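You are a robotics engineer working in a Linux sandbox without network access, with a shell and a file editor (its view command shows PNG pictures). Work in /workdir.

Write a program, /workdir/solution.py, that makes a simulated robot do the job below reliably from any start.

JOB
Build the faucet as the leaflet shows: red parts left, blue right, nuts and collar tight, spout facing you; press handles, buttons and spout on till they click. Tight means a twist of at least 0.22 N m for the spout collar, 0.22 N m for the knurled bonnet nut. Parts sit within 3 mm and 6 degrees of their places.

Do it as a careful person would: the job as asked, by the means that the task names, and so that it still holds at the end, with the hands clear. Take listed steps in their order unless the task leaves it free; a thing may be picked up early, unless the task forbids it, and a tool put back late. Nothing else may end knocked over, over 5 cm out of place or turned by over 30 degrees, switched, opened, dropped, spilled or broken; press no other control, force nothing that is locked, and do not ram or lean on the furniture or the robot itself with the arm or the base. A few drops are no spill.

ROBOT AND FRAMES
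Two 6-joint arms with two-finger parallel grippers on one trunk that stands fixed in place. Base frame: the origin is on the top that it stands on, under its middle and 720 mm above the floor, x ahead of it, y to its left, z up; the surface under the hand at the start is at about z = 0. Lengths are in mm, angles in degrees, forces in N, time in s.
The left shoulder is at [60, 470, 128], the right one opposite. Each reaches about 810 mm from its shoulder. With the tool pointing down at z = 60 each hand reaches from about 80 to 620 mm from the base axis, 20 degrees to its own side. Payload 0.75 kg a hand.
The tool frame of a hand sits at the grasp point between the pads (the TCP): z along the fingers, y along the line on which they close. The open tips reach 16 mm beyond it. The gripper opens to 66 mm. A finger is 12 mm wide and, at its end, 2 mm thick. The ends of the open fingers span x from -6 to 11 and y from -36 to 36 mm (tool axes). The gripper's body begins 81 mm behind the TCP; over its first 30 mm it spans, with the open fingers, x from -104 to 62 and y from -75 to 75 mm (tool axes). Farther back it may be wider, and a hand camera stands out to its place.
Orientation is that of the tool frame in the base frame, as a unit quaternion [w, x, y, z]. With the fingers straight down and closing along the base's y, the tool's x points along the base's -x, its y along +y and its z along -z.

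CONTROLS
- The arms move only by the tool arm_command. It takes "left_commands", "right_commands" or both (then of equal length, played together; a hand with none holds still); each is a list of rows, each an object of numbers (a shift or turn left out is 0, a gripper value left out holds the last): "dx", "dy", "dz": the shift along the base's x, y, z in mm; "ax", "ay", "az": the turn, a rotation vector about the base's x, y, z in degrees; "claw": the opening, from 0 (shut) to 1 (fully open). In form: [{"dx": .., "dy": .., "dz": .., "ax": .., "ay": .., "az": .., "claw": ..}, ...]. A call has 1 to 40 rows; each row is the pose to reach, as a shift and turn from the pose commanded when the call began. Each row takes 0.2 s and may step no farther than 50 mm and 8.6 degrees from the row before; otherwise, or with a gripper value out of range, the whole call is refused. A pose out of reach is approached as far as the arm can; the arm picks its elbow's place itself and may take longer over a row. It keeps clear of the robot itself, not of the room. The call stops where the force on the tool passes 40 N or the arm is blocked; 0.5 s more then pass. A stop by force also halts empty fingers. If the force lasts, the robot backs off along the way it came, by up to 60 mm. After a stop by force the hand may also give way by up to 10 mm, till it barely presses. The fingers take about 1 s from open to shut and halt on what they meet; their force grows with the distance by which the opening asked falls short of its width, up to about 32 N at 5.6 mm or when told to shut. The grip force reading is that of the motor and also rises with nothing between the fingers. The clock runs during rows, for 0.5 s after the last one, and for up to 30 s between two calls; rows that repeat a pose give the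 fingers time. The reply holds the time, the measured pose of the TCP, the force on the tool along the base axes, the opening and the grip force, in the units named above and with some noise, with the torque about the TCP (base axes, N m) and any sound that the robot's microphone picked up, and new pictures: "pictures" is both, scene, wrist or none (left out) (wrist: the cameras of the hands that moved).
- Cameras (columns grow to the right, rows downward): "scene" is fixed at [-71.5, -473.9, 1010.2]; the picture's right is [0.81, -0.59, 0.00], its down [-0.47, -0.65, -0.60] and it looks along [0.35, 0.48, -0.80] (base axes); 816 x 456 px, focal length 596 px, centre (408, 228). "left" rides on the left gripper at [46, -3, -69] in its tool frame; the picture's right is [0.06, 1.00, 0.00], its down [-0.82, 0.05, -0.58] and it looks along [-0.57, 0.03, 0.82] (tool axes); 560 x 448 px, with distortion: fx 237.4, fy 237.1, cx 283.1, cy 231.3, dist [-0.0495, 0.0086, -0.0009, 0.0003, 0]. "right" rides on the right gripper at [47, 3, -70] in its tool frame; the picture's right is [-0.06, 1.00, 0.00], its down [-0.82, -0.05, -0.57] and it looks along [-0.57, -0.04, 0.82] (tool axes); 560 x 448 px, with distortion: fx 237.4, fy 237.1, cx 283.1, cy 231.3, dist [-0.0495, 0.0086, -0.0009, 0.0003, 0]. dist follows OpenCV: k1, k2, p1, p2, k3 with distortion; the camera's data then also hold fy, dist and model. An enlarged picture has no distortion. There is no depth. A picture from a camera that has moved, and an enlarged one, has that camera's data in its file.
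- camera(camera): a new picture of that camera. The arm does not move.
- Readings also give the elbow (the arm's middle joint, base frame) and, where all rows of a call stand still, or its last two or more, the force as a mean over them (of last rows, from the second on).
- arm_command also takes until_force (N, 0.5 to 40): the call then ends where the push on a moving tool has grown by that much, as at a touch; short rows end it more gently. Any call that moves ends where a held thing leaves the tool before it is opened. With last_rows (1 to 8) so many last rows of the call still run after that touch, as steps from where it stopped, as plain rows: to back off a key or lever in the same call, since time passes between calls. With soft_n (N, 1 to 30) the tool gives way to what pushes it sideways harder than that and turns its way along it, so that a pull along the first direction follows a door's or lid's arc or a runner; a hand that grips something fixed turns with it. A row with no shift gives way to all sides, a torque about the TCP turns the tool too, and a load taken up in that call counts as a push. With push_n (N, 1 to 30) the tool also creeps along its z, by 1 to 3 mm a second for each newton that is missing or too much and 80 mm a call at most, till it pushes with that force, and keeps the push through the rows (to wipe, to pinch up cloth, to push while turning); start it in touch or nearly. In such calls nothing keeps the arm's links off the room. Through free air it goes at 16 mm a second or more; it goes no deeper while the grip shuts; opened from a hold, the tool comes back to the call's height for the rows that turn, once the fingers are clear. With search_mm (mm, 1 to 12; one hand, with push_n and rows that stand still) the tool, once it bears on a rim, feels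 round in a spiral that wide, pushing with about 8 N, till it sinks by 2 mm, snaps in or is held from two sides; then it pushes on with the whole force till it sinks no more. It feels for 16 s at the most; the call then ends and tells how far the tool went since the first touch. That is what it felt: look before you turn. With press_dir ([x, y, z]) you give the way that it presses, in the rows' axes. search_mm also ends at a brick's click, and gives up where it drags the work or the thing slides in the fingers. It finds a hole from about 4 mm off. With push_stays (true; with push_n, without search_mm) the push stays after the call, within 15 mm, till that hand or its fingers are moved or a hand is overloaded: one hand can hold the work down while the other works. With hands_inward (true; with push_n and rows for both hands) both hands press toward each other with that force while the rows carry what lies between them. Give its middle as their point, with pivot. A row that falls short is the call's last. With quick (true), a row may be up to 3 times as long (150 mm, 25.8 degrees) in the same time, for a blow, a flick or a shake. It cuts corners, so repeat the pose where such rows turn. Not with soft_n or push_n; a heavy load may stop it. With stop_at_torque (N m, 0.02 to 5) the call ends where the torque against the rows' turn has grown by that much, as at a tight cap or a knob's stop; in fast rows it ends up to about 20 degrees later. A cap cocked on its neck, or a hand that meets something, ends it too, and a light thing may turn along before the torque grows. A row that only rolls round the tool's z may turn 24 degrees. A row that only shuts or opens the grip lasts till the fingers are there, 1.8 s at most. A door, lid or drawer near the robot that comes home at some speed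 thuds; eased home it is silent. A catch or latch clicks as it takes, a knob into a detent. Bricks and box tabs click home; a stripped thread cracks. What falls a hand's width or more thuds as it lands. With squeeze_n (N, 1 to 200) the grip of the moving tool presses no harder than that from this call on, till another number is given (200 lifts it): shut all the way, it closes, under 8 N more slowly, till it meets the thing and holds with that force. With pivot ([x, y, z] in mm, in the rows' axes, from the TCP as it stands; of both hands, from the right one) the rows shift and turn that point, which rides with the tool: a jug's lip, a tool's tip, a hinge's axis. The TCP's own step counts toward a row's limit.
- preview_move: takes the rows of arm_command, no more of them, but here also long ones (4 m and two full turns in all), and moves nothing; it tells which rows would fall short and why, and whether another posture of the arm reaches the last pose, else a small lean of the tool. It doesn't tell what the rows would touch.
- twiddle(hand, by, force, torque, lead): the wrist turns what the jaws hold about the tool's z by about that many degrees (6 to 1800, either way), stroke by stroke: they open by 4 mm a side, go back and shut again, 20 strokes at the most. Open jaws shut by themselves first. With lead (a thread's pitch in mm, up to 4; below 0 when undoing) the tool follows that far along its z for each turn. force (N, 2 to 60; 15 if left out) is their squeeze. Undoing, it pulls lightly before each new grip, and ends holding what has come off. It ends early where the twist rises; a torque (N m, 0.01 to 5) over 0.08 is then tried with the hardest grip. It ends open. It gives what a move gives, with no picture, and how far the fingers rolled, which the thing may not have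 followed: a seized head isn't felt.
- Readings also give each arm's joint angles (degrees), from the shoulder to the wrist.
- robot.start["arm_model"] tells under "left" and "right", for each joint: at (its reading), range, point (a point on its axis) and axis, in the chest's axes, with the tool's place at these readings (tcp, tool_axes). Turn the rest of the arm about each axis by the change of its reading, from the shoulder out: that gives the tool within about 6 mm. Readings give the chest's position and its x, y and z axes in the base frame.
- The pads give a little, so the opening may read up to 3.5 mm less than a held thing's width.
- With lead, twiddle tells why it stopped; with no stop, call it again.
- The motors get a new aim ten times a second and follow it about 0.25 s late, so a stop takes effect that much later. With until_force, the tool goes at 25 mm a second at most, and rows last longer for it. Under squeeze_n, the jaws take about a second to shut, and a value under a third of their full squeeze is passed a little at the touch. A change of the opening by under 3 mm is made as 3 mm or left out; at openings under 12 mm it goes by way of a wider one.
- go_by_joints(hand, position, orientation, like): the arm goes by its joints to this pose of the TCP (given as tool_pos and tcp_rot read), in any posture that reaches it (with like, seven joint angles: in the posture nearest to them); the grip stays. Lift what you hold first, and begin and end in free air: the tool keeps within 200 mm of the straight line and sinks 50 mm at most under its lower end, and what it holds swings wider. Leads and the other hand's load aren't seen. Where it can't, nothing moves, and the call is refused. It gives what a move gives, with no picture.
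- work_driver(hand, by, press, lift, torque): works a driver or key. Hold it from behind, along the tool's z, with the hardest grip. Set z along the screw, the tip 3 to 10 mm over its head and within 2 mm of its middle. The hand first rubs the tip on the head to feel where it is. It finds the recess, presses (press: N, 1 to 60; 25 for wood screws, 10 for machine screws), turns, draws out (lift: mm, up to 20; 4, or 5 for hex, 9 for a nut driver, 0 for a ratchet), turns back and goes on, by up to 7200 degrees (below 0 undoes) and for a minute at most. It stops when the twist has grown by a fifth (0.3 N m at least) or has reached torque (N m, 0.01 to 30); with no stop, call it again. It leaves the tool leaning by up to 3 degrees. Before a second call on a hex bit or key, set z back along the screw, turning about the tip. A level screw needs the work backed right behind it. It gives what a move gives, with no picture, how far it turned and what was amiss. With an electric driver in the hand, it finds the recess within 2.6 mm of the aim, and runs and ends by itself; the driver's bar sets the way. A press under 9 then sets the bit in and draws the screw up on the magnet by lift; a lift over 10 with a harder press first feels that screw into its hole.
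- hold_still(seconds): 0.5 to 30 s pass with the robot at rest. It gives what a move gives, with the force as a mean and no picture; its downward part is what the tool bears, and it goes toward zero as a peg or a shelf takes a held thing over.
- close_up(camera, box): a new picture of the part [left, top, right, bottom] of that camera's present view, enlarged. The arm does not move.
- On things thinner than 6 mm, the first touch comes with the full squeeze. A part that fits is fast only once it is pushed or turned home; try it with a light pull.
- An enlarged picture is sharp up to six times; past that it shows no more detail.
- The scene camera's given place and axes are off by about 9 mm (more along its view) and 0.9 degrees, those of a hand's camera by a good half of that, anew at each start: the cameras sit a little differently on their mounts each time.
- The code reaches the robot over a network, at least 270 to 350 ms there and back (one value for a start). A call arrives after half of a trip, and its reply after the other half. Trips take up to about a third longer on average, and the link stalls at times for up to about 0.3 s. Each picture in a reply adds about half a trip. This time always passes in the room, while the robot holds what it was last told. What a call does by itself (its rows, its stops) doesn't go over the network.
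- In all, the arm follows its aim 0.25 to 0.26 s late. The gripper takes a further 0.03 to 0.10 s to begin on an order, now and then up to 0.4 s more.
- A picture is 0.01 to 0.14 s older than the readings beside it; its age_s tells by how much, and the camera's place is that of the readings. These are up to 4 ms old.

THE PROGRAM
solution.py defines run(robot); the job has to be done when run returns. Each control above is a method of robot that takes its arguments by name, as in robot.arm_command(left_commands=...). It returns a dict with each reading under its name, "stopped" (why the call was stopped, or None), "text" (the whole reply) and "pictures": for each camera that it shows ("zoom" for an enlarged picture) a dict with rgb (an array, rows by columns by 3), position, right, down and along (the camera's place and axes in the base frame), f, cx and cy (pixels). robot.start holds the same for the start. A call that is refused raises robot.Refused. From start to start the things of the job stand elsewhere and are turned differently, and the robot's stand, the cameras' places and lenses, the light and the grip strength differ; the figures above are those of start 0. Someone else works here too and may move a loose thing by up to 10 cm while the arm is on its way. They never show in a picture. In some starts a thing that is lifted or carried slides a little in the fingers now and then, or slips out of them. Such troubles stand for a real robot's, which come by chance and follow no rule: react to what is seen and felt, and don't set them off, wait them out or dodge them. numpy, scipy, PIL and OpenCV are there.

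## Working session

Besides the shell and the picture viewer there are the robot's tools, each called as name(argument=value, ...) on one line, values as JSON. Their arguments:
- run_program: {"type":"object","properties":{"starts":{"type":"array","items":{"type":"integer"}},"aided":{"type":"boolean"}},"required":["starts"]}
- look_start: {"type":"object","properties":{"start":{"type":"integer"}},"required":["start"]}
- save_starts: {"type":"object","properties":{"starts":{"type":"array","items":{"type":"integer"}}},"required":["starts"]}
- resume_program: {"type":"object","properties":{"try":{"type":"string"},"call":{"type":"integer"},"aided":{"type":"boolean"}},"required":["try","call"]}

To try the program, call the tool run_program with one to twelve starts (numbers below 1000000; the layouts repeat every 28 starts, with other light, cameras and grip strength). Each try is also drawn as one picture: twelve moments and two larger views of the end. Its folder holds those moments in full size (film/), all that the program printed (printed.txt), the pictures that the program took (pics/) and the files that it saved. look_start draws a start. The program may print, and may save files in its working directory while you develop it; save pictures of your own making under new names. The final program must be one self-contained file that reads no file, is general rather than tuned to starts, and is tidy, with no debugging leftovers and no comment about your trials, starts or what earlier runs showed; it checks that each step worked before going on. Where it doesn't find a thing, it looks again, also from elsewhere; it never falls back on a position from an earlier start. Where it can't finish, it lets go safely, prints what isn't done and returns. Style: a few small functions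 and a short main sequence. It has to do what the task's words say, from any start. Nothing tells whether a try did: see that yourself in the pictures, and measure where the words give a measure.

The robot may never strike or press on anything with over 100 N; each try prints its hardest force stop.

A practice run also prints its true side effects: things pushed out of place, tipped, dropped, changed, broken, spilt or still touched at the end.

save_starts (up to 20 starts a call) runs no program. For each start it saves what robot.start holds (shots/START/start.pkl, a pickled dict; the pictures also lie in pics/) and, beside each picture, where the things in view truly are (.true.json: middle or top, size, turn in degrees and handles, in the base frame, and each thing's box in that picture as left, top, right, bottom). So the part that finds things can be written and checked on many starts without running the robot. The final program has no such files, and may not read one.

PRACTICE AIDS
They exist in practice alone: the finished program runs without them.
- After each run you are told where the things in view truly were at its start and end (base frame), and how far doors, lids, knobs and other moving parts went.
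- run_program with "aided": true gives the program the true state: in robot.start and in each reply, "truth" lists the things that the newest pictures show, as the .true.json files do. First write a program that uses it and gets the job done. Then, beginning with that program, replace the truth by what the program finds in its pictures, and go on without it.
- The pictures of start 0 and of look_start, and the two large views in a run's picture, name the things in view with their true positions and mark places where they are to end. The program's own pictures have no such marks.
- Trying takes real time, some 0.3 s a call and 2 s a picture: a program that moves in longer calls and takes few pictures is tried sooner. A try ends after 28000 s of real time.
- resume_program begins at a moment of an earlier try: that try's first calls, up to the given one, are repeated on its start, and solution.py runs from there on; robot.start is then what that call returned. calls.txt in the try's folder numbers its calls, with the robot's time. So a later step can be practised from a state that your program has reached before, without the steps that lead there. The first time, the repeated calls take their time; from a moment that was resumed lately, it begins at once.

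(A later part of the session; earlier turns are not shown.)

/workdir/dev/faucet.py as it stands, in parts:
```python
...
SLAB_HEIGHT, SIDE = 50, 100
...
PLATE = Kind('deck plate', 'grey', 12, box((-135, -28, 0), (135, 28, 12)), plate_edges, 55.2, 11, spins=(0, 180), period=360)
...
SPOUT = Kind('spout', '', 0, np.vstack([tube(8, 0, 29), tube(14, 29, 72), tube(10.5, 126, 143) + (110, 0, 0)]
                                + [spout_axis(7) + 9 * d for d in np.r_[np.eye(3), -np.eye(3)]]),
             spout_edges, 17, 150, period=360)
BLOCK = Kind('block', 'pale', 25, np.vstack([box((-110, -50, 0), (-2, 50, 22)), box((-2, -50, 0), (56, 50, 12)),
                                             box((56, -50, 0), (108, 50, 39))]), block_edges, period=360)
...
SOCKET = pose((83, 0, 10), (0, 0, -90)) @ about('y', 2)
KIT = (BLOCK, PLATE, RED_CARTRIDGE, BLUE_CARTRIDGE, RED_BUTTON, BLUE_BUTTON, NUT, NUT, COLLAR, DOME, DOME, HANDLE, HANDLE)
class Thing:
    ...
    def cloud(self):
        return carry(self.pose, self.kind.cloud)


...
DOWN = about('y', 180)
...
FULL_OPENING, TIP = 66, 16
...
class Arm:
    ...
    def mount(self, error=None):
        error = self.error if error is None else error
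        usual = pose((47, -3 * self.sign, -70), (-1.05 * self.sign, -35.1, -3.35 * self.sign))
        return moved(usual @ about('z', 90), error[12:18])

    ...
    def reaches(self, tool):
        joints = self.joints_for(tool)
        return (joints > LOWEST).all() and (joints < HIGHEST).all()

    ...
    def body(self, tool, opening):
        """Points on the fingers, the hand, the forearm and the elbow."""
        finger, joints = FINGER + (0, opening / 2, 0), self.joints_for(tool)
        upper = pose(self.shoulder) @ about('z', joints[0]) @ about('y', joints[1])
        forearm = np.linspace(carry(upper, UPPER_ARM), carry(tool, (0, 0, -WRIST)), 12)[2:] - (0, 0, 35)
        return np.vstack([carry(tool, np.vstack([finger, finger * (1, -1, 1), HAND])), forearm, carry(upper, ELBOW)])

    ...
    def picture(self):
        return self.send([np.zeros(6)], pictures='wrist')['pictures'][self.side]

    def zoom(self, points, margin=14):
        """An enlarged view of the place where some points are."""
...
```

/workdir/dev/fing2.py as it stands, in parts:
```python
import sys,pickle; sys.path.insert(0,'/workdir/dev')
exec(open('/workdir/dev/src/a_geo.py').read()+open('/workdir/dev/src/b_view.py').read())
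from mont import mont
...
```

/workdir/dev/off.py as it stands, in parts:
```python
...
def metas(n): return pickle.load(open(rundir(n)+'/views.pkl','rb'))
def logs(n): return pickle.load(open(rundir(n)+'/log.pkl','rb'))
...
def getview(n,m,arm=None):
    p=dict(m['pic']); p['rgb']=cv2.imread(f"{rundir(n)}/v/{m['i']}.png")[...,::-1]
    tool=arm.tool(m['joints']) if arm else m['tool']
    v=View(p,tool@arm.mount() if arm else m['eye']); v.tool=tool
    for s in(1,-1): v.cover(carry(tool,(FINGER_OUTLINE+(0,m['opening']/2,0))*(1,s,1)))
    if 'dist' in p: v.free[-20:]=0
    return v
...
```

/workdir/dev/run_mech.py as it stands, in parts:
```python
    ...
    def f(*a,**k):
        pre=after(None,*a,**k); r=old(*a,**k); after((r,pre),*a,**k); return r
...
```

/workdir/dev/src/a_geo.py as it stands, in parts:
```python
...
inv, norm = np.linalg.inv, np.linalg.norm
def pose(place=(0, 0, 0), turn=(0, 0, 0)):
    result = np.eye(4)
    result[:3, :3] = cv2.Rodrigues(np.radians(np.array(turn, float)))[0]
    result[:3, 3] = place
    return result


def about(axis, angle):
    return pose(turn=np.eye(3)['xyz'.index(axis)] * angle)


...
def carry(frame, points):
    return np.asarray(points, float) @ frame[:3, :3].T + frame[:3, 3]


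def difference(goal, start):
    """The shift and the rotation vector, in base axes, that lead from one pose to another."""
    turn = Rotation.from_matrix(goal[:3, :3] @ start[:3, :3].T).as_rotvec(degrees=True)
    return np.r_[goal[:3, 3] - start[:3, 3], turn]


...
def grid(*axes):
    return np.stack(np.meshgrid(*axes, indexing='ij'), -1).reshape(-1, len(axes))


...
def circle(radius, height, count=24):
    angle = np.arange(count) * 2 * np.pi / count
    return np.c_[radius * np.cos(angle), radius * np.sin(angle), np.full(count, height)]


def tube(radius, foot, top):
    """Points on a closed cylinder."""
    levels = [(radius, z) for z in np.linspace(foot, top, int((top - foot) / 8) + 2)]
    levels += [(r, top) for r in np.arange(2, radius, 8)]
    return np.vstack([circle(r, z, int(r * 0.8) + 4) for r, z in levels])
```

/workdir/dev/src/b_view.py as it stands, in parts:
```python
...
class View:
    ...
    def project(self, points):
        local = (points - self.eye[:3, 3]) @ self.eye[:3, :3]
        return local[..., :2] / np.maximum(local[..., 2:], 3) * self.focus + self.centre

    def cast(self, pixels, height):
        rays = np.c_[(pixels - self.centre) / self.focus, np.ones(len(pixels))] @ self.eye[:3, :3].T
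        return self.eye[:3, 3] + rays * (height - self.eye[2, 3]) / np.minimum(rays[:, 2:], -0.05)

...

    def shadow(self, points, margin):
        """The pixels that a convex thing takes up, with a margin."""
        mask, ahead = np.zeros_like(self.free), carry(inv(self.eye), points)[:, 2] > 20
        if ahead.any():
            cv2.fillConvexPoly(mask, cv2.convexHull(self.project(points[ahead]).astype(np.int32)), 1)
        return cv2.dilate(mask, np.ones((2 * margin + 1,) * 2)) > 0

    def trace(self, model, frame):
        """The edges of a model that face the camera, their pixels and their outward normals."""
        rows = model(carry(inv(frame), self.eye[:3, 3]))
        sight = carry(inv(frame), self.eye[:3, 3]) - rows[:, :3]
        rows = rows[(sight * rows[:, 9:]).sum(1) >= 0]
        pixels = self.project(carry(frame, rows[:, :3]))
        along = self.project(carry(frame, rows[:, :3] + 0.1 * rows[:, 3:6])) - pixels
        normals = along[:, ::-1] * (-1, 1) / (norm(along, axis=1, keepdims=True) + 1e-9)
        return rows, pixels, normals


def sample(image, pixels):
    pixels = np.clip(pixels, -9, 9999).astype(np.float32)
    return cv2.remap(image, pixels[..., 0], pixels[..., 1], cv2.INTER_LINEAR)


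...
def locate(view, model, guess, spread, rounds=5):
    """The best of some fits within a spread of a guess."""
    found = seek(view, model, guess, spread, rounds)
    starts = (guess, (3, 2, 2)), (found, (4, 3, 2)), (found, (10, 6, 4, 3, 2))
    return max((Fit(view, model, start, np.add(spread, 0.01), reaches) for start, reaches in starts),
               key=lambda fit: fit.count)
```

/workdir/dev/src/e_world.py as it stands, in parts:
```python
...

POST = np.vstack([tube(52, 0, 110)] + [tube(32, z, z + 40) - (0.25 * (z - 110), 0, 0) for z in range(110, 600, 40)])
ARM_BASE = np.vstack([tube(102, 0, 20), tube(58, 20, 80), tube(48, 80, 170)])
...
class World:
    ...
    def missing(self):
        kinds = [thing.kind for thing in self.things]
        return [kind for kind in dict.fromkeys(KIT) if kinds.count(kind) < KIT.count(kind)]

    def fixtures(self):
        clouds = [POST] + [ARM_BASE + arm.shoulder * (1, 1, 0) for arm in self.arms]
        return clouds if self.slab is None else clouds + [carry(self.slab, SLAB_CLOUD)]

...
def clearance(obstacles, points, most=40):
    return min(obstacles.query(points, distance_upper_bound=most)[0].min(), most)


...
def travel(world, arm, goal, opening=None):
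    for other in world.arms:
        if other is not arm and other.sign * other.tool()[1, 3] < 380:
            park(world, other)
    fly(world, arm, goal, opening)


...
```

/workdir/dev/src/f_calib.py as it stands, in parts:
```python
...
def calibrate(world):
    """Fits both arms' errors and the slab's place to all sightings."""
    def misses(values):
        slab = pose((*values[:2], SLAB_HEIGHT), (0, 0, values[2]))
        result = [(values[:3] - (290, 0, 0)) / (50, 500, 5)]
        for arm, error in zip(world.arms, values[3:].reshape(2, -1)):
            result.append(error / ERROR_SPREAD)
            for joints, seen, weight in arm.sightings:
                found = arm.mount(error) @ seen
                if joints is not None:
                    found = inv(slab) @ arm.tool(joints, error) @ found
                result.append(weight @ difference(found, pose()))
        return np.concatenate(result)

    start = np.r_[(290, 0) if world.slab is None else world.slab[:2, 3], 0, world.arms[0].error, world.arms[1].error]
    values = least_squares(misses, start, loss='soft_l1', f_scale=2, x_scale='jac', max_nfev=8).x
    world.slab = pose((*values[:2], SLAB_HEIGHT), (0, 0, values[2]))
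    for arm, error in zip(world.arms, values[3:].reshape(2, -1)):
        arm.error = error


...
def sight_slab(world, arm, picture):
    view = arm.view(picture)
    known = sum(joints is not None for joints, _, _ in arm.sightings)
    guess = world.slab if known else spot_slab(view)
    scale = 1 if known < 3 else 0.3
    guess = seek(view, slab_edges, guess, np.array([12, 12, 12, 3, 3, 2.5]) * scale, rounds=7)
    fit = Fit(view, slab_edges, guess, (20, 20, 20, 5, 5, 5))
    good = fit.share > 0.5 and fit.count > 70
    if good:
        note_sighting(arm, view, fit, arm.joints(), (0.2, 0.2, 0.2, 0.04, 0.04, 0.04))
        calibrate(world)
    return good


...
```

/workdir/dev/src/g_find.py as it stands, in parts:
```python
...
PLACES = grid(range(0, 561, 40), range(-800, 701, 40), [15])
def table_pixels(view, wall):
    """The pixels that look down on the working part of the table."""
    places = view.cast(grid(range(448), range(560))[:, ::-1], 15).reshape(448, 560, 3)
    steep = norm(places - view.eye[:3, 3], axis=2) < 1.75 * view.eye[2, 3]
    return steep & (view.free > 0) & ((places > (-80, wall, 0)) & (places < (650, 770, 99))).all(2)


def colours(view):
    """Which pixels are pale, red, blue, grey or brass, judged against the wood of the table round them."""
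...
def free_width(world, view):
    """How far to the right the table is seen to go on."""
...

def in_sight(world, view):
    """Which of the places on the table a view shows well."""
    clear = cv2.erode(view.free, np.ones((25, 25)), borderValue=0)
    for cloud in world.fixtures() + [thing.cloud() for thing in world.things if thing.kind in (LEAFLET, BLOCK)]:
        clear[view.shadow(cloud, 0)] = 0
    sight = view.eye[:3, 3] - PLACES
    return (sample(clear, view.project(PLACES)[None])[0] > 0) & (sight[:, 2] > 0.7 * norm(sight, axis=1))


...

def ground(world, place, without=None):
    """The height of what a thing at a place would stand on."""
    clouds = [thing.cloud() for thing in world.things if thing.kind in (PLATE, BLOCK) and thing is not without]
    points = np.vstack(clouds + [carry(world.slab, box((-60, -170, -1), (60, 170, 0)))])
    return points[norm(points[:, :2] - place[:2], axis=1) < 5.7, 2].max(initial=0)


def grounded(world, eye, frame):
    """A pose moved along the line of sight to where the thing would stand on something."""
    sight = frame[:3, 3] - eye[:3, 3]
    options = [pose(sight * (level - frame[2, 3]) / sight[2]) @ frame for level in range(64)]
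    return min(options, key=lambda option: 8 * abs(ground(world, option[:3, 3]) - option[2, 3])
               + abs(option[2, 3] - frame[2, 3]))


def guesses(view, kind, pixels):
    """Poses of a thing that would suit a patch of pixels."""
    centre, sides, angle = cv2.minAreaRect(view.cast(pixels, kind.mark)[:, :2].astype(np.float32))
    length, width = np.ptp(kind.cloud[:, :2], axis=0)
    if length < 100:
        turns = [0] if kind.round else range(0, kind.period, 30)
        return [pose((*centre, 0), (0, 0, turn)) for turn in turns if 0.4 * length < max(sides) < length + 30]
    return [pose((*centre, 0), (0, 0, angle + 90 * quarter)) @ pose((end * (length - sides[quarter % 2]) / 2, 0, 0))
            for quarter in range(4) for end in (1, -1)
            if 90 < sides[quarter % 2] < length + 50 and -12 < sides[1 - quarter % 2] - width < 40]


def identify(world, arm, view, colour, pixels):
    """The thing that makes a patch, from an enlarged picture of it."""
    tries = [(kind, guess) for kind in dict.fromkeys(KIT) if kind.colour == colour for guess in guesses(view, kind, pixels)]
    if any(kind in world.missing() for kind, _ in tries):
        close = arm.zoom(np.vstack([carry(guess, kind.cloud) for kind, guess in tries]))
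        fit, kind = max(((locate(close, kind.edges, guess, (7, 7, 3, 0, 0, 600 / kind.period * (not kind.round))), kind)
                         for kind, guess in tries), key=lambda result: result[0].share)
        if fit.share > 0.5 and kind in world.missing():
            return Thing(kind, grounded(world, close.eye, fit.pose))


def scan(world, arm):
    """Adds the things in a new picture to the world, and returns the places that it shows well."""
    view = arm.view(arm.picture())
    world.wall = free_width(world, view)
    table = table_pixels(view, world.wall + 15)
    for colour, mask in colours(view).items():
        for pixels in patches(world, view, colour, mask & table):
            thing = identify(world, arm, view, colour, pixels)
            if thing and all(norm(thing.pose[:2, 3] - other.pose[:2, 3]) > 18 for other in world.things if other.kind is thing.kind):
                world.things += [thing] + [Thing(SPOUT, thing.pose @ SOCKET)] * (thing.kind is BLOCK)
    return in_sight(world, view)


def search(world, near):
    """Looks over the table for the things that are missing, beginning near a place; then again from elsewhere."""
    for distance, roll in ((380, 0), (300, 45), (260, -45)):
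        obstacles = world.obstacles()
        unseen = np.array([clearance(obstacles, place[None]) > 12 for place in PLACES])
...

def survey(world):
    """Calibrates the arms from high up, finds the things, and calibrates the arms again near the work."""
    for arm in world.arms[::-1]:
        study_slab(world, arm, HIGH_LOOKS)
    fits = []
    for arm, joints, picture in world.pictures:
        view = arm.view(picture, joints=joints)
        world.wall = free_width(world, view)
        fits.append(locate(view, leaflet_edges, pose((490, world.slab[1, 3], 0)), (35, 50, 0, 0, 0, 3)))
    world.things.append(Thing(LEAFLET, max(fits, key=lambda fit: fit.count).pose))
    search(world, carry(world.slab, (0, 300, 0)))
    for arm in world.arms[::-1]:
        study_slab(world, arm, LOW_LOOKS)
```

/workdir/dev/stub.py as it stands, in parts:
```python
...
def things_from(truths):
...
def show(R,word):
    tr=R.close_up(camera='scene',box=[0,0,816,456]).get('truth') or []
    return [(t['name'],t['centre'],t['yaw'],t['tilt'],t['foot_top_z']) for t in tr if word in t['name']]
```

View /workdir/out/s.jpg

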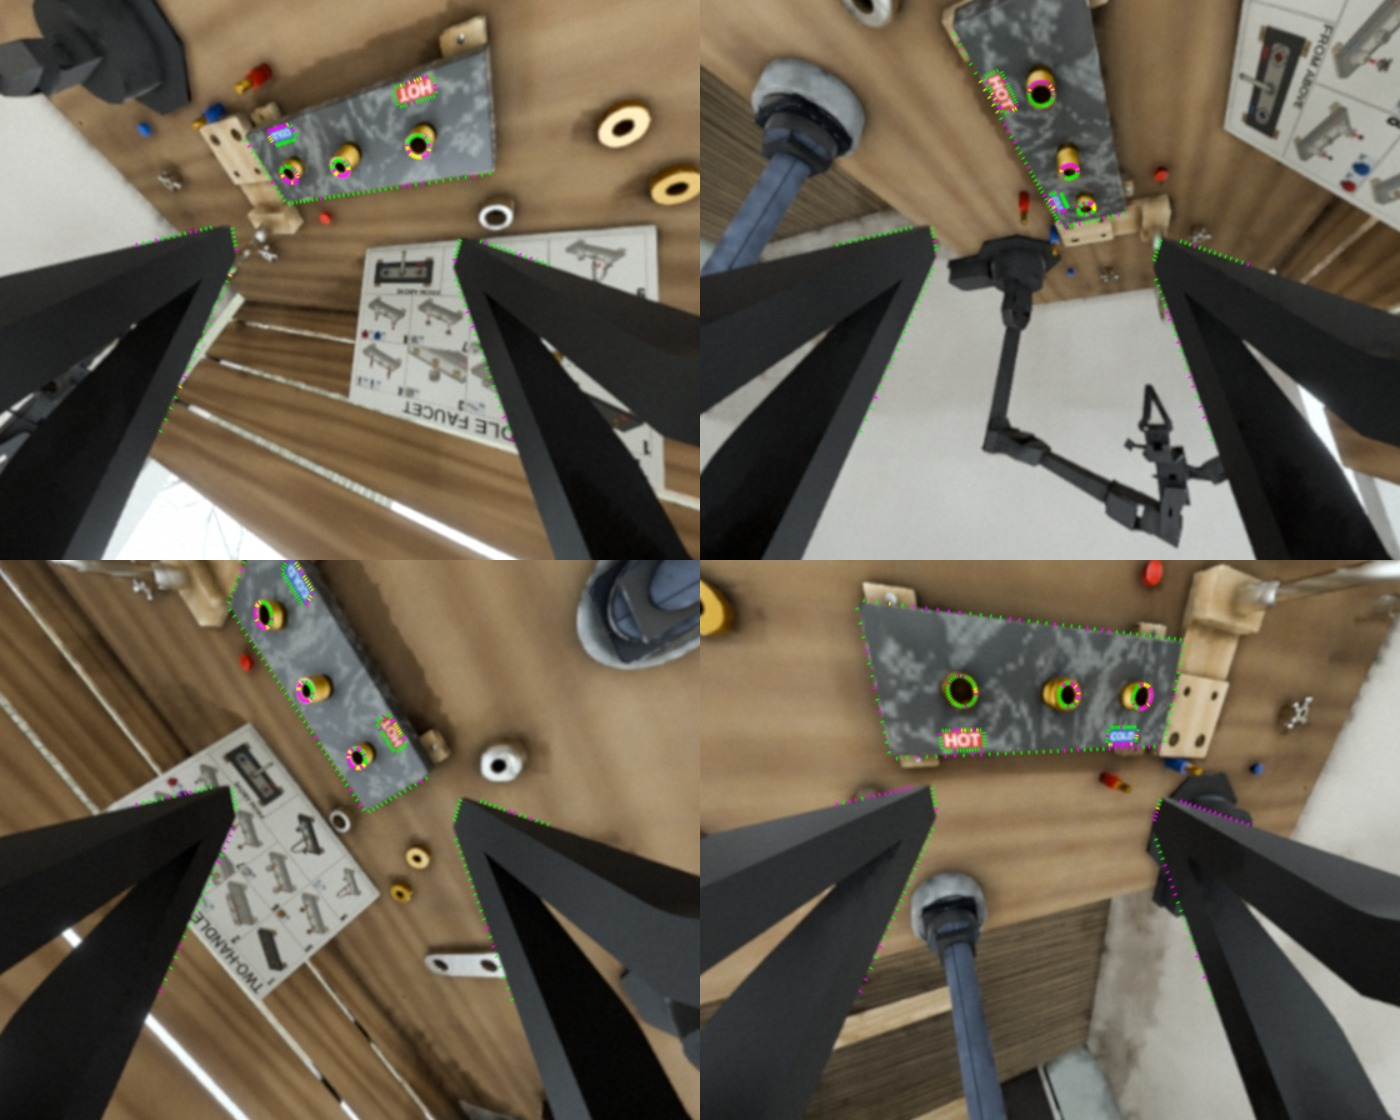

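```bash
cd /workdir; python3 - <<'E'
def sub(f,a,b):
    s=open(f).read(); assert a in s,(f,a); open(f,'w').write(s.replace(a,b))
s=open('dev/src/b_view.py').read()
a=s.index("    def shadow("); b=s.index("    def trace(")
s=s[:a]+'''    def shadow(self, clouds):
        """The pixels that some things take up."""
        mask, points = np.zeros_like(self.free), np.vstack(clouds)
        for pixel, depth in zip(self.project(points).astype(int).tolist(), carry(inv(self.eye), points)[:, 2]):
            if depth > 40:
                cv2.circle(mask, pixel, int(8 * self.focus[0] / depth) + 1, 1, -1)
        return mask > 0

'''+s[b:]
open('dev/src/b_view.py','w').write(s)
sub('dev/src/f_calib.py',"good = fit.share > 0.5 and fit.count > 70","good = fit.share > 0.42 and fit.count > 70")
sub('dev/src/f_calib.py','''    world.slab = pose((*values[:2], SLAB_HEIGHT), (0, 0, values[2]))
    for arm''','''    before, world.slab = world.slab, pose((*values[:2], SLAB_HEIGHT), (0, 0, values[2]))
    for thing in world.things:
        thing.pose = world.slab @ inv(before) @ thing.pose
    for arm''')
sub('dev/src/e_world.py',"POST = np.vstack([tube(52, 0, 110)]","POST = np.vstack([tube(62, 0, 50), tube(52, 50, 110)]")
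s=open('dev/src/g_find.py').read()
a=s.index("def in_sight("); b=s.index("def ground(")
s=s[:a]+'''def in_sight(eye, view):
    """Which places on the table a camera with the picture frame of a view would show well from a pose."""
    local = carry(inv(eye), PLACES)
    pixels = local[:, :2] / np.maximum(local[:, 2:], 3) * view.focus + view.centre
    return (sample(view.roomy, pixels[None])[0] > 0) & (norm(local, axis=1) < 1.45 * eye[2, 3])


def patches(mask, frame):
    """The pixels of each patch in a mask, and whether it lies wholly within a frame."""
    count, labels = cv2.connectedComponents(cv2.dilate(mask.astype(np.uint8), np.ones((5, 5))))
    inner = cv2.erode(frame.astype(np.uint8), np.ones((7, 7)), borderValue=0) > 0
    pieces = sorted((mask & (labels == label) for label in range(1, count)), key=np.sum, reverse=True)
    return [(np.argwhere(piece)[:, ::-1], inner[piece].all()) for piece in pieces if piece.sum() > 15]


'''+s[b:]
a=s.index("def guesses("); b=s.index("def survey(")
s=s[:a]+'''def guesses(view, kind, pixels):
    """Poses of a thing that would suit a patch of pixels."""
    centre, sides, angle = cv2.minAreaRect(view.cast(pixels, kind.mark)[:, :2].astype(np.float32))
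    length, width = np.ptp(kind.cloud[:, :2], axis=0)
    if length < 100:
        return [pose((*centre, 0))] * (0.5 * length < max(sides) < length + 30 and min(sides) > 0.3 * width)
    return [pose((*centre, 0), (0, 0, angle + 90 * quarter)) @ pose((end * (length - sides[quarter % 2]) / 2, 0, 0))
            for quarter in range(4) for end in (1, -1)
            if 90 < sides[quarter % 2] < length + 50 and -12 < sides[1 - quarter % 2] - width < 40]


def identify(arm, tries):
    """The best supported of some kinds and poses in an enlarged picture, as a kind and a fit, or None."""
    view = arm.zoom(np.vstack([carry(guess, kind.cloud) for kind, guess in tries]))
    fits = [(kind, locate(view, kind.edges, guess, (7, 7, 3, 0, 0, {15: 0, 90: 25, 360: 2}[kind.period])))
            for kind, guess in tries]
    return max((result for result in fits if result[1].share > 0.37), key=lambda result: result[1].count, default=None)


def add_thing(world, kind, frame):
    twins = [thing for thing in world.things if thing.kind is kind and not thing.fitted]
    if kind in world.missing() and all(norm(twin.pose[:2, 3] - frame[:2, 3]) > 45 for twin in twins):
        world.things += [Thing(kind, frame)] + [Thing(SPOUT, frame @ SOCKET)] * (kind is BLOCK)


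def scan(world, arm):
    """Adds the things in a new picture to the world, and returns the places that need no other look."""
    view = arm.view(arm.picture())
    world.wall = free_width(world, view)
    table, done = table_pixels(view, world.wall + 15), in_sight(view.eye, view)
    for colour, mask in colours(view).items():
        flat = (PLATE, BLOCK) * (colour in ('red', 'blue'))
        hidden = view.shadow(world.fixtures() + [thing.cloud() for thing in world.things if thing.kind not in flat])
        for pixels, whole in patches(mask & table & ~hidden, table):
            tries = [(kind, guess) for kind in dict.fromkeys(KIT) if kind.colour == colour
                     for guess in guesses(view, kind, pixels)]
            if any(kind in world.missing() for kind, _ in tries):
                found = whole and identify(arm, tries)
                if found:
                    add_thing(world, found[0], grounded(world, view.eye, found[1].pose))
                else:
                    done &= cKDTree(view.cast(pixels, 15)).query(PLACES)[0] > 50
    return done & (sample(hidden.astype(np.uint8), view.project(PLACES)[None])[0] == 0)


def lookouts(world):
    """Poses of either hand high over the table, each with the places that it would show."""
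    found = []
    for arm in world.arms:
        view = arm.view(arm.link.robot.start['pictures'][arm.side])
        for bearing, reach, lean, roll in grid(range(-120, 121, 20), (180, 280, 380, 460), (-20, 0, 20), range(-140, 141, 70)):
            tool = pose(arm.shoulder * (1, 1, 0), (0, 0, bearing)) @ pose((reach, 0, 290), (0, lean, 0)) @ DOWN @ about('z', roll)
            if arm.reaches(tool) and arm.sign * tool[1, 3] > -80:
                found.append((arm, tool, in_sight(tool @ arm.mount(), view)))
    return found


def search(world, interest):
    """Looks over the table till nothing is missing: always from where most is seen of the places of interest."""
    options, obstacles = lookouts(world), world.obstacles()
    interest = interest * (obstacles.query(PLACES)[0] > 15)
    for _ in range(30):
        if not world.missing():
            break
        world.ceiling = 235 if BLOCK in world.missing() else 110
        obstacles, hands = world.obstacles(), {arm: arm.tool() for arm in world.arms}
        options.sort(key=lambda option: interest @ (option[2] & (PLACES[:, 1] > world.wall))
                     / (3 + norm(difference(option[1], hands[option[0]]) / (400, 400, 400, 150, 150, 150))))
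        while clearance(obstacles, options[-1][0].body(options[-1][1], FULL_OPENING)) < 30:
            options.pop()
        arm, tool, expected = options.pop()
        travel(world, arm, tool, FULL_OPENING)
        interest = interest * np.where(scan(world, arm), 0.02, np.where(expected, 0.4, 1))
    world.ceiling = 0


'''+s[b:]
s=s.replace("search(world, carry(world.slab, (0, 300, 0)))","search(world, np.ones(len(PLACES)))")
s=s.replace("(sample(view.roomy, pixels[None])[0] > 0)","(sample(view.roomy(), pixels[None])[0] > 0)")
s=s.replace("    return (sample(view.roomy(), pixels[None])[0] > 0) &","    roomy = cv2.erode(view.free, np.ones((41, 41)), borderValue=0)\n    return (sample(roomy, pixels[None])[0] > 0) &")
open('dev/src/g_find.py','w').write(s)
E
sed -i '/^from contextlib/d' dev/src/a_geo.py
cat > dev/idev.py <<'E'
"""idev.py RUN:START... : re-run identification on the recorded zooms"""
from off import *
import stub, harness
def truths(r):
    return stub.things_from([t for l in logs(r) for t in (l[3].get('truth') or [])])
if __name__=='__main__':
  res={}
  for r in sys.argv[1:]:
    M=metas(r); T=truths(r)
    for m in M:
        if 'pixels' not in m: continue
        wide=getview(r,M[m['wide']]); close=getview(r,m); px=m['pixels']
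        inner=cv2.erode(table_pixels(wide,-1000).astype(np.uint8),np.ones((7,7)),borderValue=0)>0
        if not inner[px[:,1],px[:,0]].all(): continue
        tries=[(k,g) for k in dict.fromkeys(KIT) if k.colour==m['colour'] for g in guesses(wide,k,px)]
        if not tries: continue
        c=[t for t in T if t.kind.colour==m['colour'] and norm(wide.cast(px,t.kind.mark).mean(0)[:2]-t.pose[:2,3])<(35 if t.kind.period<360 else 100) and any(k is t.kind for k,g in tries)]
        t0=time.time()
        fits=[(k,locate(close,k.edges,g,(7,7,3,0,0,{15:0,90:25,360:2}[k.period]))) for k,g in tries]
        res.setdefault(c[0].kind.name if c else 'none',[]).append(f"{r}/{m['i']} "+' '.join(f"{k.name.split()[-1][:3]}{f.share*100:.0f}/{f.count}" for k,f in fits))
  for k,v in res.items(): print(k,' | '.join(v))
E
time dev/py dev/idev.py 26:1 26:3
```

```text
Traceback (most recent call last):
  File "/workdir/dev/idev.py", line 15, in <module>
    tries=[(k,g) for k in dict.fromkeys(KIT) if k.colour==m['colour'] for g in guesses(wide,k,px)]
                                                                               ~~~~~~~^^^^^^^^^^^
  File "/workdir/dev/faucet.py", line 894, in guesses
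    return [pose((*centre, 0))] * (0.5 * length < max(sides) < length + 30 and min(sides) > 0.3 * width)
           ~~~~~~~~~~~~~~~~~~~~~^~~~~~~~~~~~~~~~~~~~~~~~~~~~~~~~~~~~~~~~~~~~~~~~~~~~~~~~~~~~~~~~~~~~~~~~
TypeError: can't multiply sequence by non-int of type 'numpy.bool'

real	0m1.038s
user	0m1.207s
sys	0m0.116s
```

```bash
cd /workdir; python3 - <<'E'
def sub(f,a,b):
    s=open(f).read(); assert a in s,(f,a); open(f,'w').write(s.replace(a,b))
sub('dev/src/g_find.py',"return [pose((*centre, 0))] * (0.5 * length < max(sides) < length + 30 and min(sides) > 0.3 * width)","return [pose((*centre, 0))] if 0.5 * length < max(sides) < length + 30 and min(sides) > 0.3 * width else []")
E
time dev/py dev/idev.py 26:1 26:3 | sed 's/26:[13]\///g'
```

```text
red button 9 car24/52 but64/49 | 22 car18/39 but85/56 | 25 car19/41 but80/51 | 30 car23/51 but81/52 | 35 car22/48 but77/48 | 40 car21/47 but85/56 | 47 car25/55 but78/46 | 54 car21/46 but78/46 | 62 car22/49 but74/48 | 71 car21/47 but88/53 | 80 car25/56 but92/54 | 95 car24/52 but82/49 | 9 car22/46 but92/66
dome 11 col23/38 dom44/62 han16/29 | 18 col28/47 dom44/59 han15/27 | 26 col19/31 dom40/57 han16/28 | 36 col22/36 dom49/69 han18/32 | 55 col19/30 dom41/58 han15/26 | 81 col23/36 dom49/68 han13/22 | 98 col15/24 dom51/74 han16/29 | 112 col32/48 dom38/51 han19/31 | 12 col29/48 dom67/93 han16/29
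collar 13 col62/99 dom27/38 han22/39 | 13 col66/110 dom18/25 han18/32
nut 15 nut69/95 | 16 nut62/91 | 15 nut64/94 | 16 nut79/106
none 49 col14/22 dom13/18 han14/24 | 56 col17/28 dom14/20 | 64 col14/22 | 73 col14/23 dom23/33 | 74 col14/22 dom15/22 han15/26 | 82 col13/21 dom21/28 | 83 col15/24 dom12/18 han19/33 | 113 col12/19 | 136 col16/26 | 148 col10/16 dom13/17 | 25 col15/23 dom18/25 | 27 col15/24 | 29 col14/23 dom19/26 han14/25 | 38 col17/27 dom16/23 | 39 col25/40 dom25/33 | 42 col15/24 dom18/25 | 43 col24/38 dom23/31 | 46 col16/26 dom17/24 | 48 col26/41 dom21/28 | 50 col12/20 dom15/21 han14/25 | 51 col19/30 | 54 col19/30 dom23/31 | 68 col19/30 dom16/23 han14/24 | 69 col22/35 dom30/41 | 74 col16/25 dom20/28 han14/25 | 75 col18/29 dom27/37 | 81 col20/32 dom24/33 han25/43 | 82 col18/28 dom15/21 | 84 col17/27 dom15/22 han16/28 | 94 col18/28 dom15/21 han16/28 | 119 col13/21 dom20/28 han12/21 | 133 col13/21 dom12/17 han12/21
red cartridge 61 car55/121 but72/42 | 94 car49/107 but69/41
handle 107 col22/34 dom25/33 han52/89 | 141 col20/34 dom16/20 han52/94 | 142 col19/31 dom19/25 han50/91
deck plate 11 pla89/132 pla87/129 pla76/113 pla77/114
blue button 21 car22/49 but76/57
blue cartridge 139 car71/156 but52/30
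real	1m11.557s
user	1m21.242s
sys	0m6.541s
```

```bash
cd /workdir; stat -c '%y %n' runs/026_start1/v/0.png runs/026_start1/log.pkl runs/026_start3/v/0.png runs/026_start3/log.pkl runs/026_start3/film.png; du -sh runs/026*; df -h /workdir | tail -1; dev/mk
```

```text
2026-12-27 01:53:36.877314942 +0000 runs/026_start1/v/0.png
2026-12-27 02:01:25.325293904 +0000 runs/026_start1/log.pkl
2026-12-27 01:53:35.461315005 +0000 runs/026_start3/v/0.png
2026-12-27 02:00:48.817295544 +0000 runs/026_start3/log.pkl
1970-01-01 00:00:00.000000000 +0000 runs/026_start3/film.png
139M	runs/026_start1
125M	runs/026_start3
/dev/vda        252G  2.4G   79G   3% /
```

run_program(starts=[2,27], aided=true)

```text
start 2: the program ran to its end; ended at 92 s after 25 calls; force stops 0; side effects: none; picture: runs/027_start2/film.png
truly, at the start (base frame, mm): faucet deck plate middle [86.0, 259.0, 6.0], turned 168.0 degrees; red valve cartridge middle [141.0, -65.0, 33.0], turned -91.0 degrees; handle dome middle [109.0, -8.0, 16.0], turned 176.0 degrees; blue valve cartridge middle [356.0, -435.0, 33.0], turned -44.0 degrees; handle dome middle [495.0, 430.0, 16.0], turned -86.0 degrees; spout collar middle [376.0, 147.0, 14.0], turned -139.0 degrees; knurled bonnet nut middle [297.0, 416.0, 10.0], turned -91.0 degrees; cross handle middle [39.0, -290.0, 17.0], turned 178.0 degrees; red index button middle [256.0, -334.0, 9.0], turned -148.0 degrees; knurled bonnet nut middle [388.0, 362.0, 10.0], turned 159.0 degrees; cross handle middle [372.0, -106.0, 17.0], turned 105.0 degrees; blue index button middle [131.0, -268.0, 9.0], turned 0.0 degrees; gooseneck spout middle [387.0, -282.0, 120.0], turned 9.0 degrees; faucet parts block middle [294.0, -241.0, 20.0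], turned -81.0 degrees; leaflet middle [542.0, 38.0, 133.0], turned -90.0 degrees
truly, at the end (base frame, mm): faucet deck plate middle [86.0, 259.0, 6.0], turned 168.0 degrees; red valve cartridge middle [141.0, -65.0, 33.0], turned -91.0 degrees; handle dome middle [109.0, -8.0, 16.0], turned 176.0 degrees; blue valve cartridge middle [356.0, -435.0, 33.0], turned -44.0 degrees; handle dome middle [495.0, 430.0, 16.0], turned -86.0 degrees; spout collar middle [376.0, 147.0, 14.0], turned -139.0 degrees; knurled bonnet nut middle [297.0, 416.0, 10.0], turned -91.0 degrees; cross handle middle [39.0, -290.0, 17.0], turned 178.0 degrees; red index button middle [256.0, -334.0, 9.0], turned -148.0 degrees; knurled bonnet nut middle [388.0, 362.0, 10.0], turned 159.0 degrees; cross handle middle [372.0, -106.0, 17.0], turned 105.0 degrees; blue index button middle [131.0, -268.0, 9.0], turned 0.0 degrees; gooseneck spout middle [387.0, -282.0, 120.0], turned 9.0 degrees; faucet parts block middle [294.0, -241.0, 20.0], turned -81.0 degrees

start 27: the program ran to its end; ended at 91 s after 25 calls; force stops 0; side effects: none; picture: runs/027_start27/film.png
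truly, at the start (base frame, mm): faucet deck plate middle [426.0, 225.0, 6.0], turned -91.0 degrees; red valve cartridge middle [361.0, -296.0, 33.0], turned -178.0 degrees; handle dome middle [117.0, -78.0, 16.0], turned 133.0 degrees; blue valve cartridge middle [275.0, -563.0, 33.0], turned 132.0 degrees; handle dome middle [163.0, 11.0, 16.0], turned -97.0 degrees; spout collar middle [444.0, 31.0, 14.0], turned -78.0 degrees; knurled bonnet nut middle [243.0, 248.0, 10.0], turned 47.0 degrees; cross handle middle [129.0, -631.0, 17.0], turned 146.0 degrees; knurled bonnet nut middle [344.0, 124.0, 10.0], turned -121.0 degrees; cross handle middle [336.0, -754.0, 17.0], turned -163.0 degrees; blue index button middle [504.0, -477.0, 9.0], turned -38.0 degrees; gooseneck spout middle [408.0, -551.0, 120.0], turned 1.0 degrees; leaflet middle [564.0, -221.0, 133.0], turned -89.0 degrees; faucet parts block middle [323.0, -496.0, 20.0], turned -89.0 degrees
truly, at the end (base frame, mm): faucet deck plate middle [426.0, 225.0, 6.0], turned -91.0 degrees; red valve cartridge middle [361.0, -296.0, 33.0], turned -178.0 degrees; handle dome middle [117.0, -78.0, 16.0], turned 133.0 degrees; blue valve cartridge middle [275.0, -563.0, 33.0], turned 132.0 degrees; handle dome middle [163.0, 11.0, 16.0], turned -97.0 degrees; spout collar middle [444.0, 31.0, 14.0], turned -78.0 degrees; knurled bonnet nut middle [243.0, 248.0, 10.0], turned 47.0 degrees; cross handle middle [129.0, -631.0, 17.0], turned 146.0 degrees; red index button middle [185.0, -479.0, 9.0], turned 62.0 degrees; knurled bonnet nut middle [344.0, 124.0, 10.0], turned -121.0 degrees; cross handle middle [336.0, -754.0, 17.0], turned -163.0 degrees; blue index button middle [504.0, -477.0, 9.0],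 turned -38.0 degrees; gooseneck spout middle [408.0, -551.0, 120.0], turned 1.0 degrees; faucet parts block middle [323.0, -496.0, 20.0], turned -89.0 degrees; leaflet middle [564.0, -221.0, 133.0], turned -89.0 degrees
```

```bash
cd /workdir; tail -14 runs/027_start2/dbg.txt
```

```text
  File "/workdir/dev/faucet.py", line 961, in search
    interest = interest * np.where(scan(world, arm), 0.02, np.where(expected, 0.4, 1))
                                   ~~~~^^^^^^^^^^^^
  File "solution.py", line 18, in f
    pre=after(None,*a,**k); r=old(*a,**k); after((r,pre),*a,**k); return r
                              ~~~^^^^^^^^
  File "/workdir/dev/faucet.py", line 926, in scan
    found = whole and identify(arm, tries)
                      ~~~~~~~~^^^^^^^^^^^^
  File "solution.py", line 18, in f
    pre=after(None,*a,**k); r=old(*a,**k); after((r,pre),*a,**k); return r
TypeError: _ident() missing 3 required positional arguments: 'view', 'colour', and 'pixels'

[25 92s] real 44.495789766311646
```

```bash
cd /workdir; cut -c1-210 runs/022_start0/dbg.txt | grep -v 'fit v' | grep -v settle | tail -42; echo; cut -c1-210 runs/025_start0/dbg.txt | grep -v 'fit v' | tail -22
```

```text
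[385 1304s] push 15 4.3s [  0.75  99.56  47.8   -1.56  -3.62 -89.95] open 26.2 gf 31.8 F [-3.1  4.1 16.8] M [ 0.65 -0.02 -0.04] [-2.96, 3.71, 16.93] ['heard: snap']
[386 1304s] [('cross handle', [514.0, -337.0, 17.0], -85.0, 0, [0.0, 34.0]), ('cross handle', [285.0, 160.0, 113.0], 89.0, 0, [96.0, 131.0])]
[387 1309s] push 22 4.4s [  0.85  99.39  47.66  -1.61  -3.95 -89.94] open 26.2 gf 32.0 F [-3.9  6.1 23.1] M [0.66 0.05 0.01] [-4.62, 6.12, 24.57] []
[388 1309s] [('cross handle', [514.0, -337.0, 17.0], -85.0, 0, [0.0, 34.0]), ('cross handle', [285.0, 160.0, 113.0], 89.0, 0, [96.0, 130.0])]
[389 1313s] push 30 4.4s [  0.99  99.17  47.6   -1.68  -4.39 -89.93] open 26.2 gf 32.6 F [-8.  10.3 32. ] M [ 0.86  0.19 -0.03] [-6.45, 8.71, 32.62] []
[390 1313s] [('cross handle', [514.0, -337.0, 17.0], -85.0, 0, [0.0, 34.0]), ('cross handle', [285.0, 160.0, 113.0], 89.0, 0, [96.0, 130.0])]
[392 1318s]       slide [-1.    2.83 40.89] miss [  0.21  -0.32 -16.76   1.06   0.58  -0.17]
[393 1318s] [('cross handle', [514.0, -337.0, 17.0], -85.0, 0, [0.0, 34.0]), ('cross handle', [285.0, 160.0, 113.0], 89.0, 0, [96.0, 130.0])]
[394 1318s] SNAP handle
[394 1318s] PLAN red button right False cost 9.9 lean 0 [140.  20.   0.] 5.4s
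[401 1341s]       slide [-0.46 -0.77 -7.26] miss [ 0.29 -0.3  -0.43 -0.14  0.2   0.03]
[402 1342s]       slide [-0.24  0.29 -4.57] miss [ 0.3  -1.04 -0.11 -0.08 -0.25 -0.15]
[404 1345s]       slide [ 0.  0. 30.] miss [ 0.12  0.14  0.99  0.23 -0.45 -0.19]
[405 1345s]    held fit [ 3.32  0.8  -4.12 -0.03 -0.1   0.  ]
[405 1345s] picked open 19.3 gf 31.6 F [ 0.6 -0.3 -7.2] M [ 0.11 -0.22  0.07] [-0.99 -0.64 -0.39 -0.22 -0.25 -0.15]
[408 1354s]    held fit [ 3.35  0.98 -4.16 -0.32 -0.28 -0.  ]
[414 1366s]       slide [-0.12 -0.09 36.  ] miss [ 0.75 -0.08 -4.63 -0.49  0.08 -0.02]
[415 1366s] set down [0.9  0.32 0.   0.   0.   0.19] [('red index button', [143.0, 19.0, 9.0], 168.0, 0, [0.0, 19.0]), ('blue index button', [451.0, -247.0, 9.0], -62.0, 0, [0.0, 19.0])]
[415 1366s] PLAN red button left True cost 2.0 lean 0 [281.03 162.17 117.  ] 0.4s
[422 1385s]       slide [-1.14  0.42 -6.25] miss [-0.28  0.76  0.47  0.08  0.05  0.21]
[423 1386s]       slide [ 0.25 -0.77 -5.47] miss [-0.81  0.05 -0.86 -0.21 -0.01 -0.08]
[425 1390s]       slide [ 0.  0. 30.] miss [ 0.15 -1.76 -2.7   0.4   0.1   0.14]
[426 1390s]    held fit [ 3.03 -0.14 -2.62  0.59 -0.07 -0.  ]
[426 1390s] picked open 19.3 gf 32.2 F [ 0.2 -0.7 -6.2] M [-0.24 -0.02  0.  ] [-1.76  0.31 -2.07 -0.22 -0.08 -0.59]
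[428 1394s]    held fit [ 3.21 -0.15 -2.91  0.11  0.19 -0.  ]
[431 1399s] over [  0.85  99.05  83.32  -0.12  -0.61 -45.15] [-1.76  0.31 -2.07 -0.22 -0.08 -0.59] open 19.3 gf 31.8 F [ 1.4 -0.2  3.9] M [ 0.24  0.07 -0.09]
[432 1401s]       slide [-0.63  0.8  -9.02] miss [ 0.06 -0.11  1.11 -0.32 -0.02 -0.05]
[432 1401s]   lower 16.32075678417433 7.320756784174328 8.427879174154082 open 19.3 gf 31.9 F [ 2.2 -1.2  8.5] M [ 0.33  0.09 -0.05]
[433 1403s]       slide [-0.06  0.11 -9.01] miss [ 0.36 -0.12  7.6  -0.44 -0.35  0.1 ]
[433 1403s]   lower 8.427879174154082 -0.5721208258459178 7.007944440515303 open 19.3 gf 32.1 F [-1.8  3.6 18.8] M [ 0.26  0.19 -0.06]
[434 1403s] [('red index button', [285.0, 160.0, 132.0], 153.0, 0, [123.0, 141.0]), ('blue index button', [451.0, -247.0, 9.0], -62.0, 0, [0.0, 19.0])]
[435 1403s] SNAP button_on
[436 1421s] feel 10 [  1.04  99.54  72.74   0.11  -1.   -45.35] open 19.3 gf 31.9 F [-4.6  8.6 11.5] M [-0.05 -0.27 -0.01] ['the left tool went since the first touch: [0.0, -0.1, -0.8]']
[437 1421s] [('red index button', [285.0, 160.0, 132.0], 147.0, 0, [123.0, 141.0]), ('blue index button', [451.0, -247.0, 9.0], -62.0, 0, [0.0, 19.0])]
[438 1425s] push 15 4.3s [  1.19  99.32  72.24  -0.01  -0.8  -44.5 ] open 19.3 gf 31.7 F [-2.2  7.2 15.8] M [ 0.   -0.04 -0.01] [-2.27, 6.47, 18.48] []
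[439 1425s] [('red index button', [285.0, 160.0, 132.0], 147.0, 0, [123.0, 141.0]), ('blue index button', [451.0, -247.0, 9.0], -62.0, 0, [0.0, 19.0])]
[440 1430s] push 22 4.4s [  1.55  99.    71.3   -0.17  -1.06 -44.4 ] open 19.3 gf 32.0 F [-0.5  2.8 26.1] M [ 0.44  0.3  -0.04] [-0.25, 4.0, 25.63] []
[441 1430s] [('red index button', [285.0, 160.0, 132.0], 147.0, 0, [123.0, 141.0]), ('blue index button', [451.0, -247.0, 9.0], -62.0, 0, [0.0, 19.0])]
[443 1434s]       slide [-0.47  0.45 35.99] miss [ -4.01  -1.69 -10.4    0.87   0.86  -0.45]
[444 1434s] [('red index button', [285.0, 160.0, 132.0], 147.0, 0, [123.0, 141.0]), ('blue index button', [451.0, -247.0, 9.0], -62.0, 0, [0.0, 19.0])]
[445 1434s] SNAP button
[445 1434s] real 89.65071630477905

[457 1463s]       slide [ 0.  0. 45.] miss [ 1.46  1.13 -3.54 -0.12  0.4  -0.05] F [ 1.7  0.2 -8.2] {}
[458 1463s]    load spout change [-1.25 -0.91  1.78 -0.85 -0.31 -0.64] vs nominal [-0.93  1.15  2.15 -1.07 -0.59 -0.08] open 17.2 gf 31.9 F [ 1.7  0.2 -8.2] M [ 0.04 -0.34 -0.05]
[459 1463s] [('gooseneck spout', [320.0, -326.0, 163.0], -31.0, 1, [54.0, 272.0])]
[461 1472s]       slide [ 0.05 -3.6  15.13] miss [ 2.9  -0.98  0.39 -0.27 -0.12 -0.52] F [11.3 16.3  3.5] {}
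[462 1472s]    load spout change [ 0.36  0.18 -1.54 -2.64  0.74 -3.37] vs nominal [-0.56  1.33  0.6  -3.73  0.18 -3.42] open 17.2 gf 32.0 F [11.3 16.3  3.5] M [-0.25 -0.06  0.09]
[471 1486s]    settle 9 [-1.05  0.5   1.99 -0.   -0.38 -0.08]
[472 1486s] [ -0.21   0.49  45.99  -0.59   0.01 179.91] [('gooseneck spout', [230.0, 64.0, 206.0], -95.0, 1, [97.0, 316.0])]
[473 1486s]    load spout change [-0.02 -0.28  1.15 -1.26 -0.33 -1.87] vs nominal [-0.59  1.05  1.76 -4.98 -0.13 -5.31] open 17.0 gf 31.7 F [3.7 8.4 3.2] M [-0.25 -0.03  0.12]
[473 1486s] SNAP spout_over
[474 1489s]       slide [ 0.82 -0.56 -6.98] miss [ 1.25 -0.34  4.24  0.48 -0.25  0.05] F [10.2 15.8  1.7] {}
[475 1509s]    press 8 {'search_mm': 4} 20s went [ -1.11  -6.21 -33.81   3.37  -0.27   0.16] open 17.2 gf 31.6 F [-2.  -1.7  9.4] M [-0.18  0.29  0.11] {'the right tool went since the first touch': [1.4, -5.7, 
[476 1509s] True [   1.28    2.01    9.04    0.86    6.04 -179.69] [('gooseneck spout', [231.0, 56.0, 173.0], -93.0, 4, [64.0, 283.0])]
[477 1514s]    press 12 {} 4s went [-0.53  1.2   0.02  0.28 -0.28 -0.15] open 17.2 gf 32.0 F [ 0.   2.8 13.4] M [-0.27  0.17  0.15] {}
[478 1514s] [   1.41    3.83    9.13    1.31    6.48 -179.82] [('gooseneck spout', [231.0, 58.0, 173.0], -94.0, 4, [64.0, 283.0])]
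[479 1518s]    press 20 {} 4s went [ 0.51  5.08 -1.71  2.28  0.02 -1.13] open 17.4 gf 31.9 F [ 3.5 10.6 22.9] M [-0.21  0.36  0.19] {'heard': 'snap'}
[480 1518s] [  2.25  13.9    8.02  -1.36  -9.99 178.63] [('gooseneck spout', [232.0, 64.0, 173.0], -94.0, 0, [64.0, 281.0])]
[481 1520s] soft [  2.36  13.76   8.01  -1.37  -9.96 178.58] open 17.4 gf 32.1 F [ 3.6 10.  21.8] M [-0.22  0.34  0.16]
[482 1522s]    press 1 {} 2s went [ 0.17 -0.08  0.   -1.29  0.2   0.39] open 17.2 gf 31.6 F [ 0.7 11.8  3.3] M [ 0.49  0.19 -0.17] {}
[484 1528s]       slide [  3.84 -45.82  52.78] miss [  7.9   -8.87 -23.88  -0.42   0.44  -0.04] F [ 8.1 10.6  0.2] {}
[485 1528s] [('gooseneck spout', [232.0, 64.0, 173.0], -94.0, 0, [64.0, 281.0])]
[486 1528s] SNAP spout
[486 1528s] real 50.2615065574646
```

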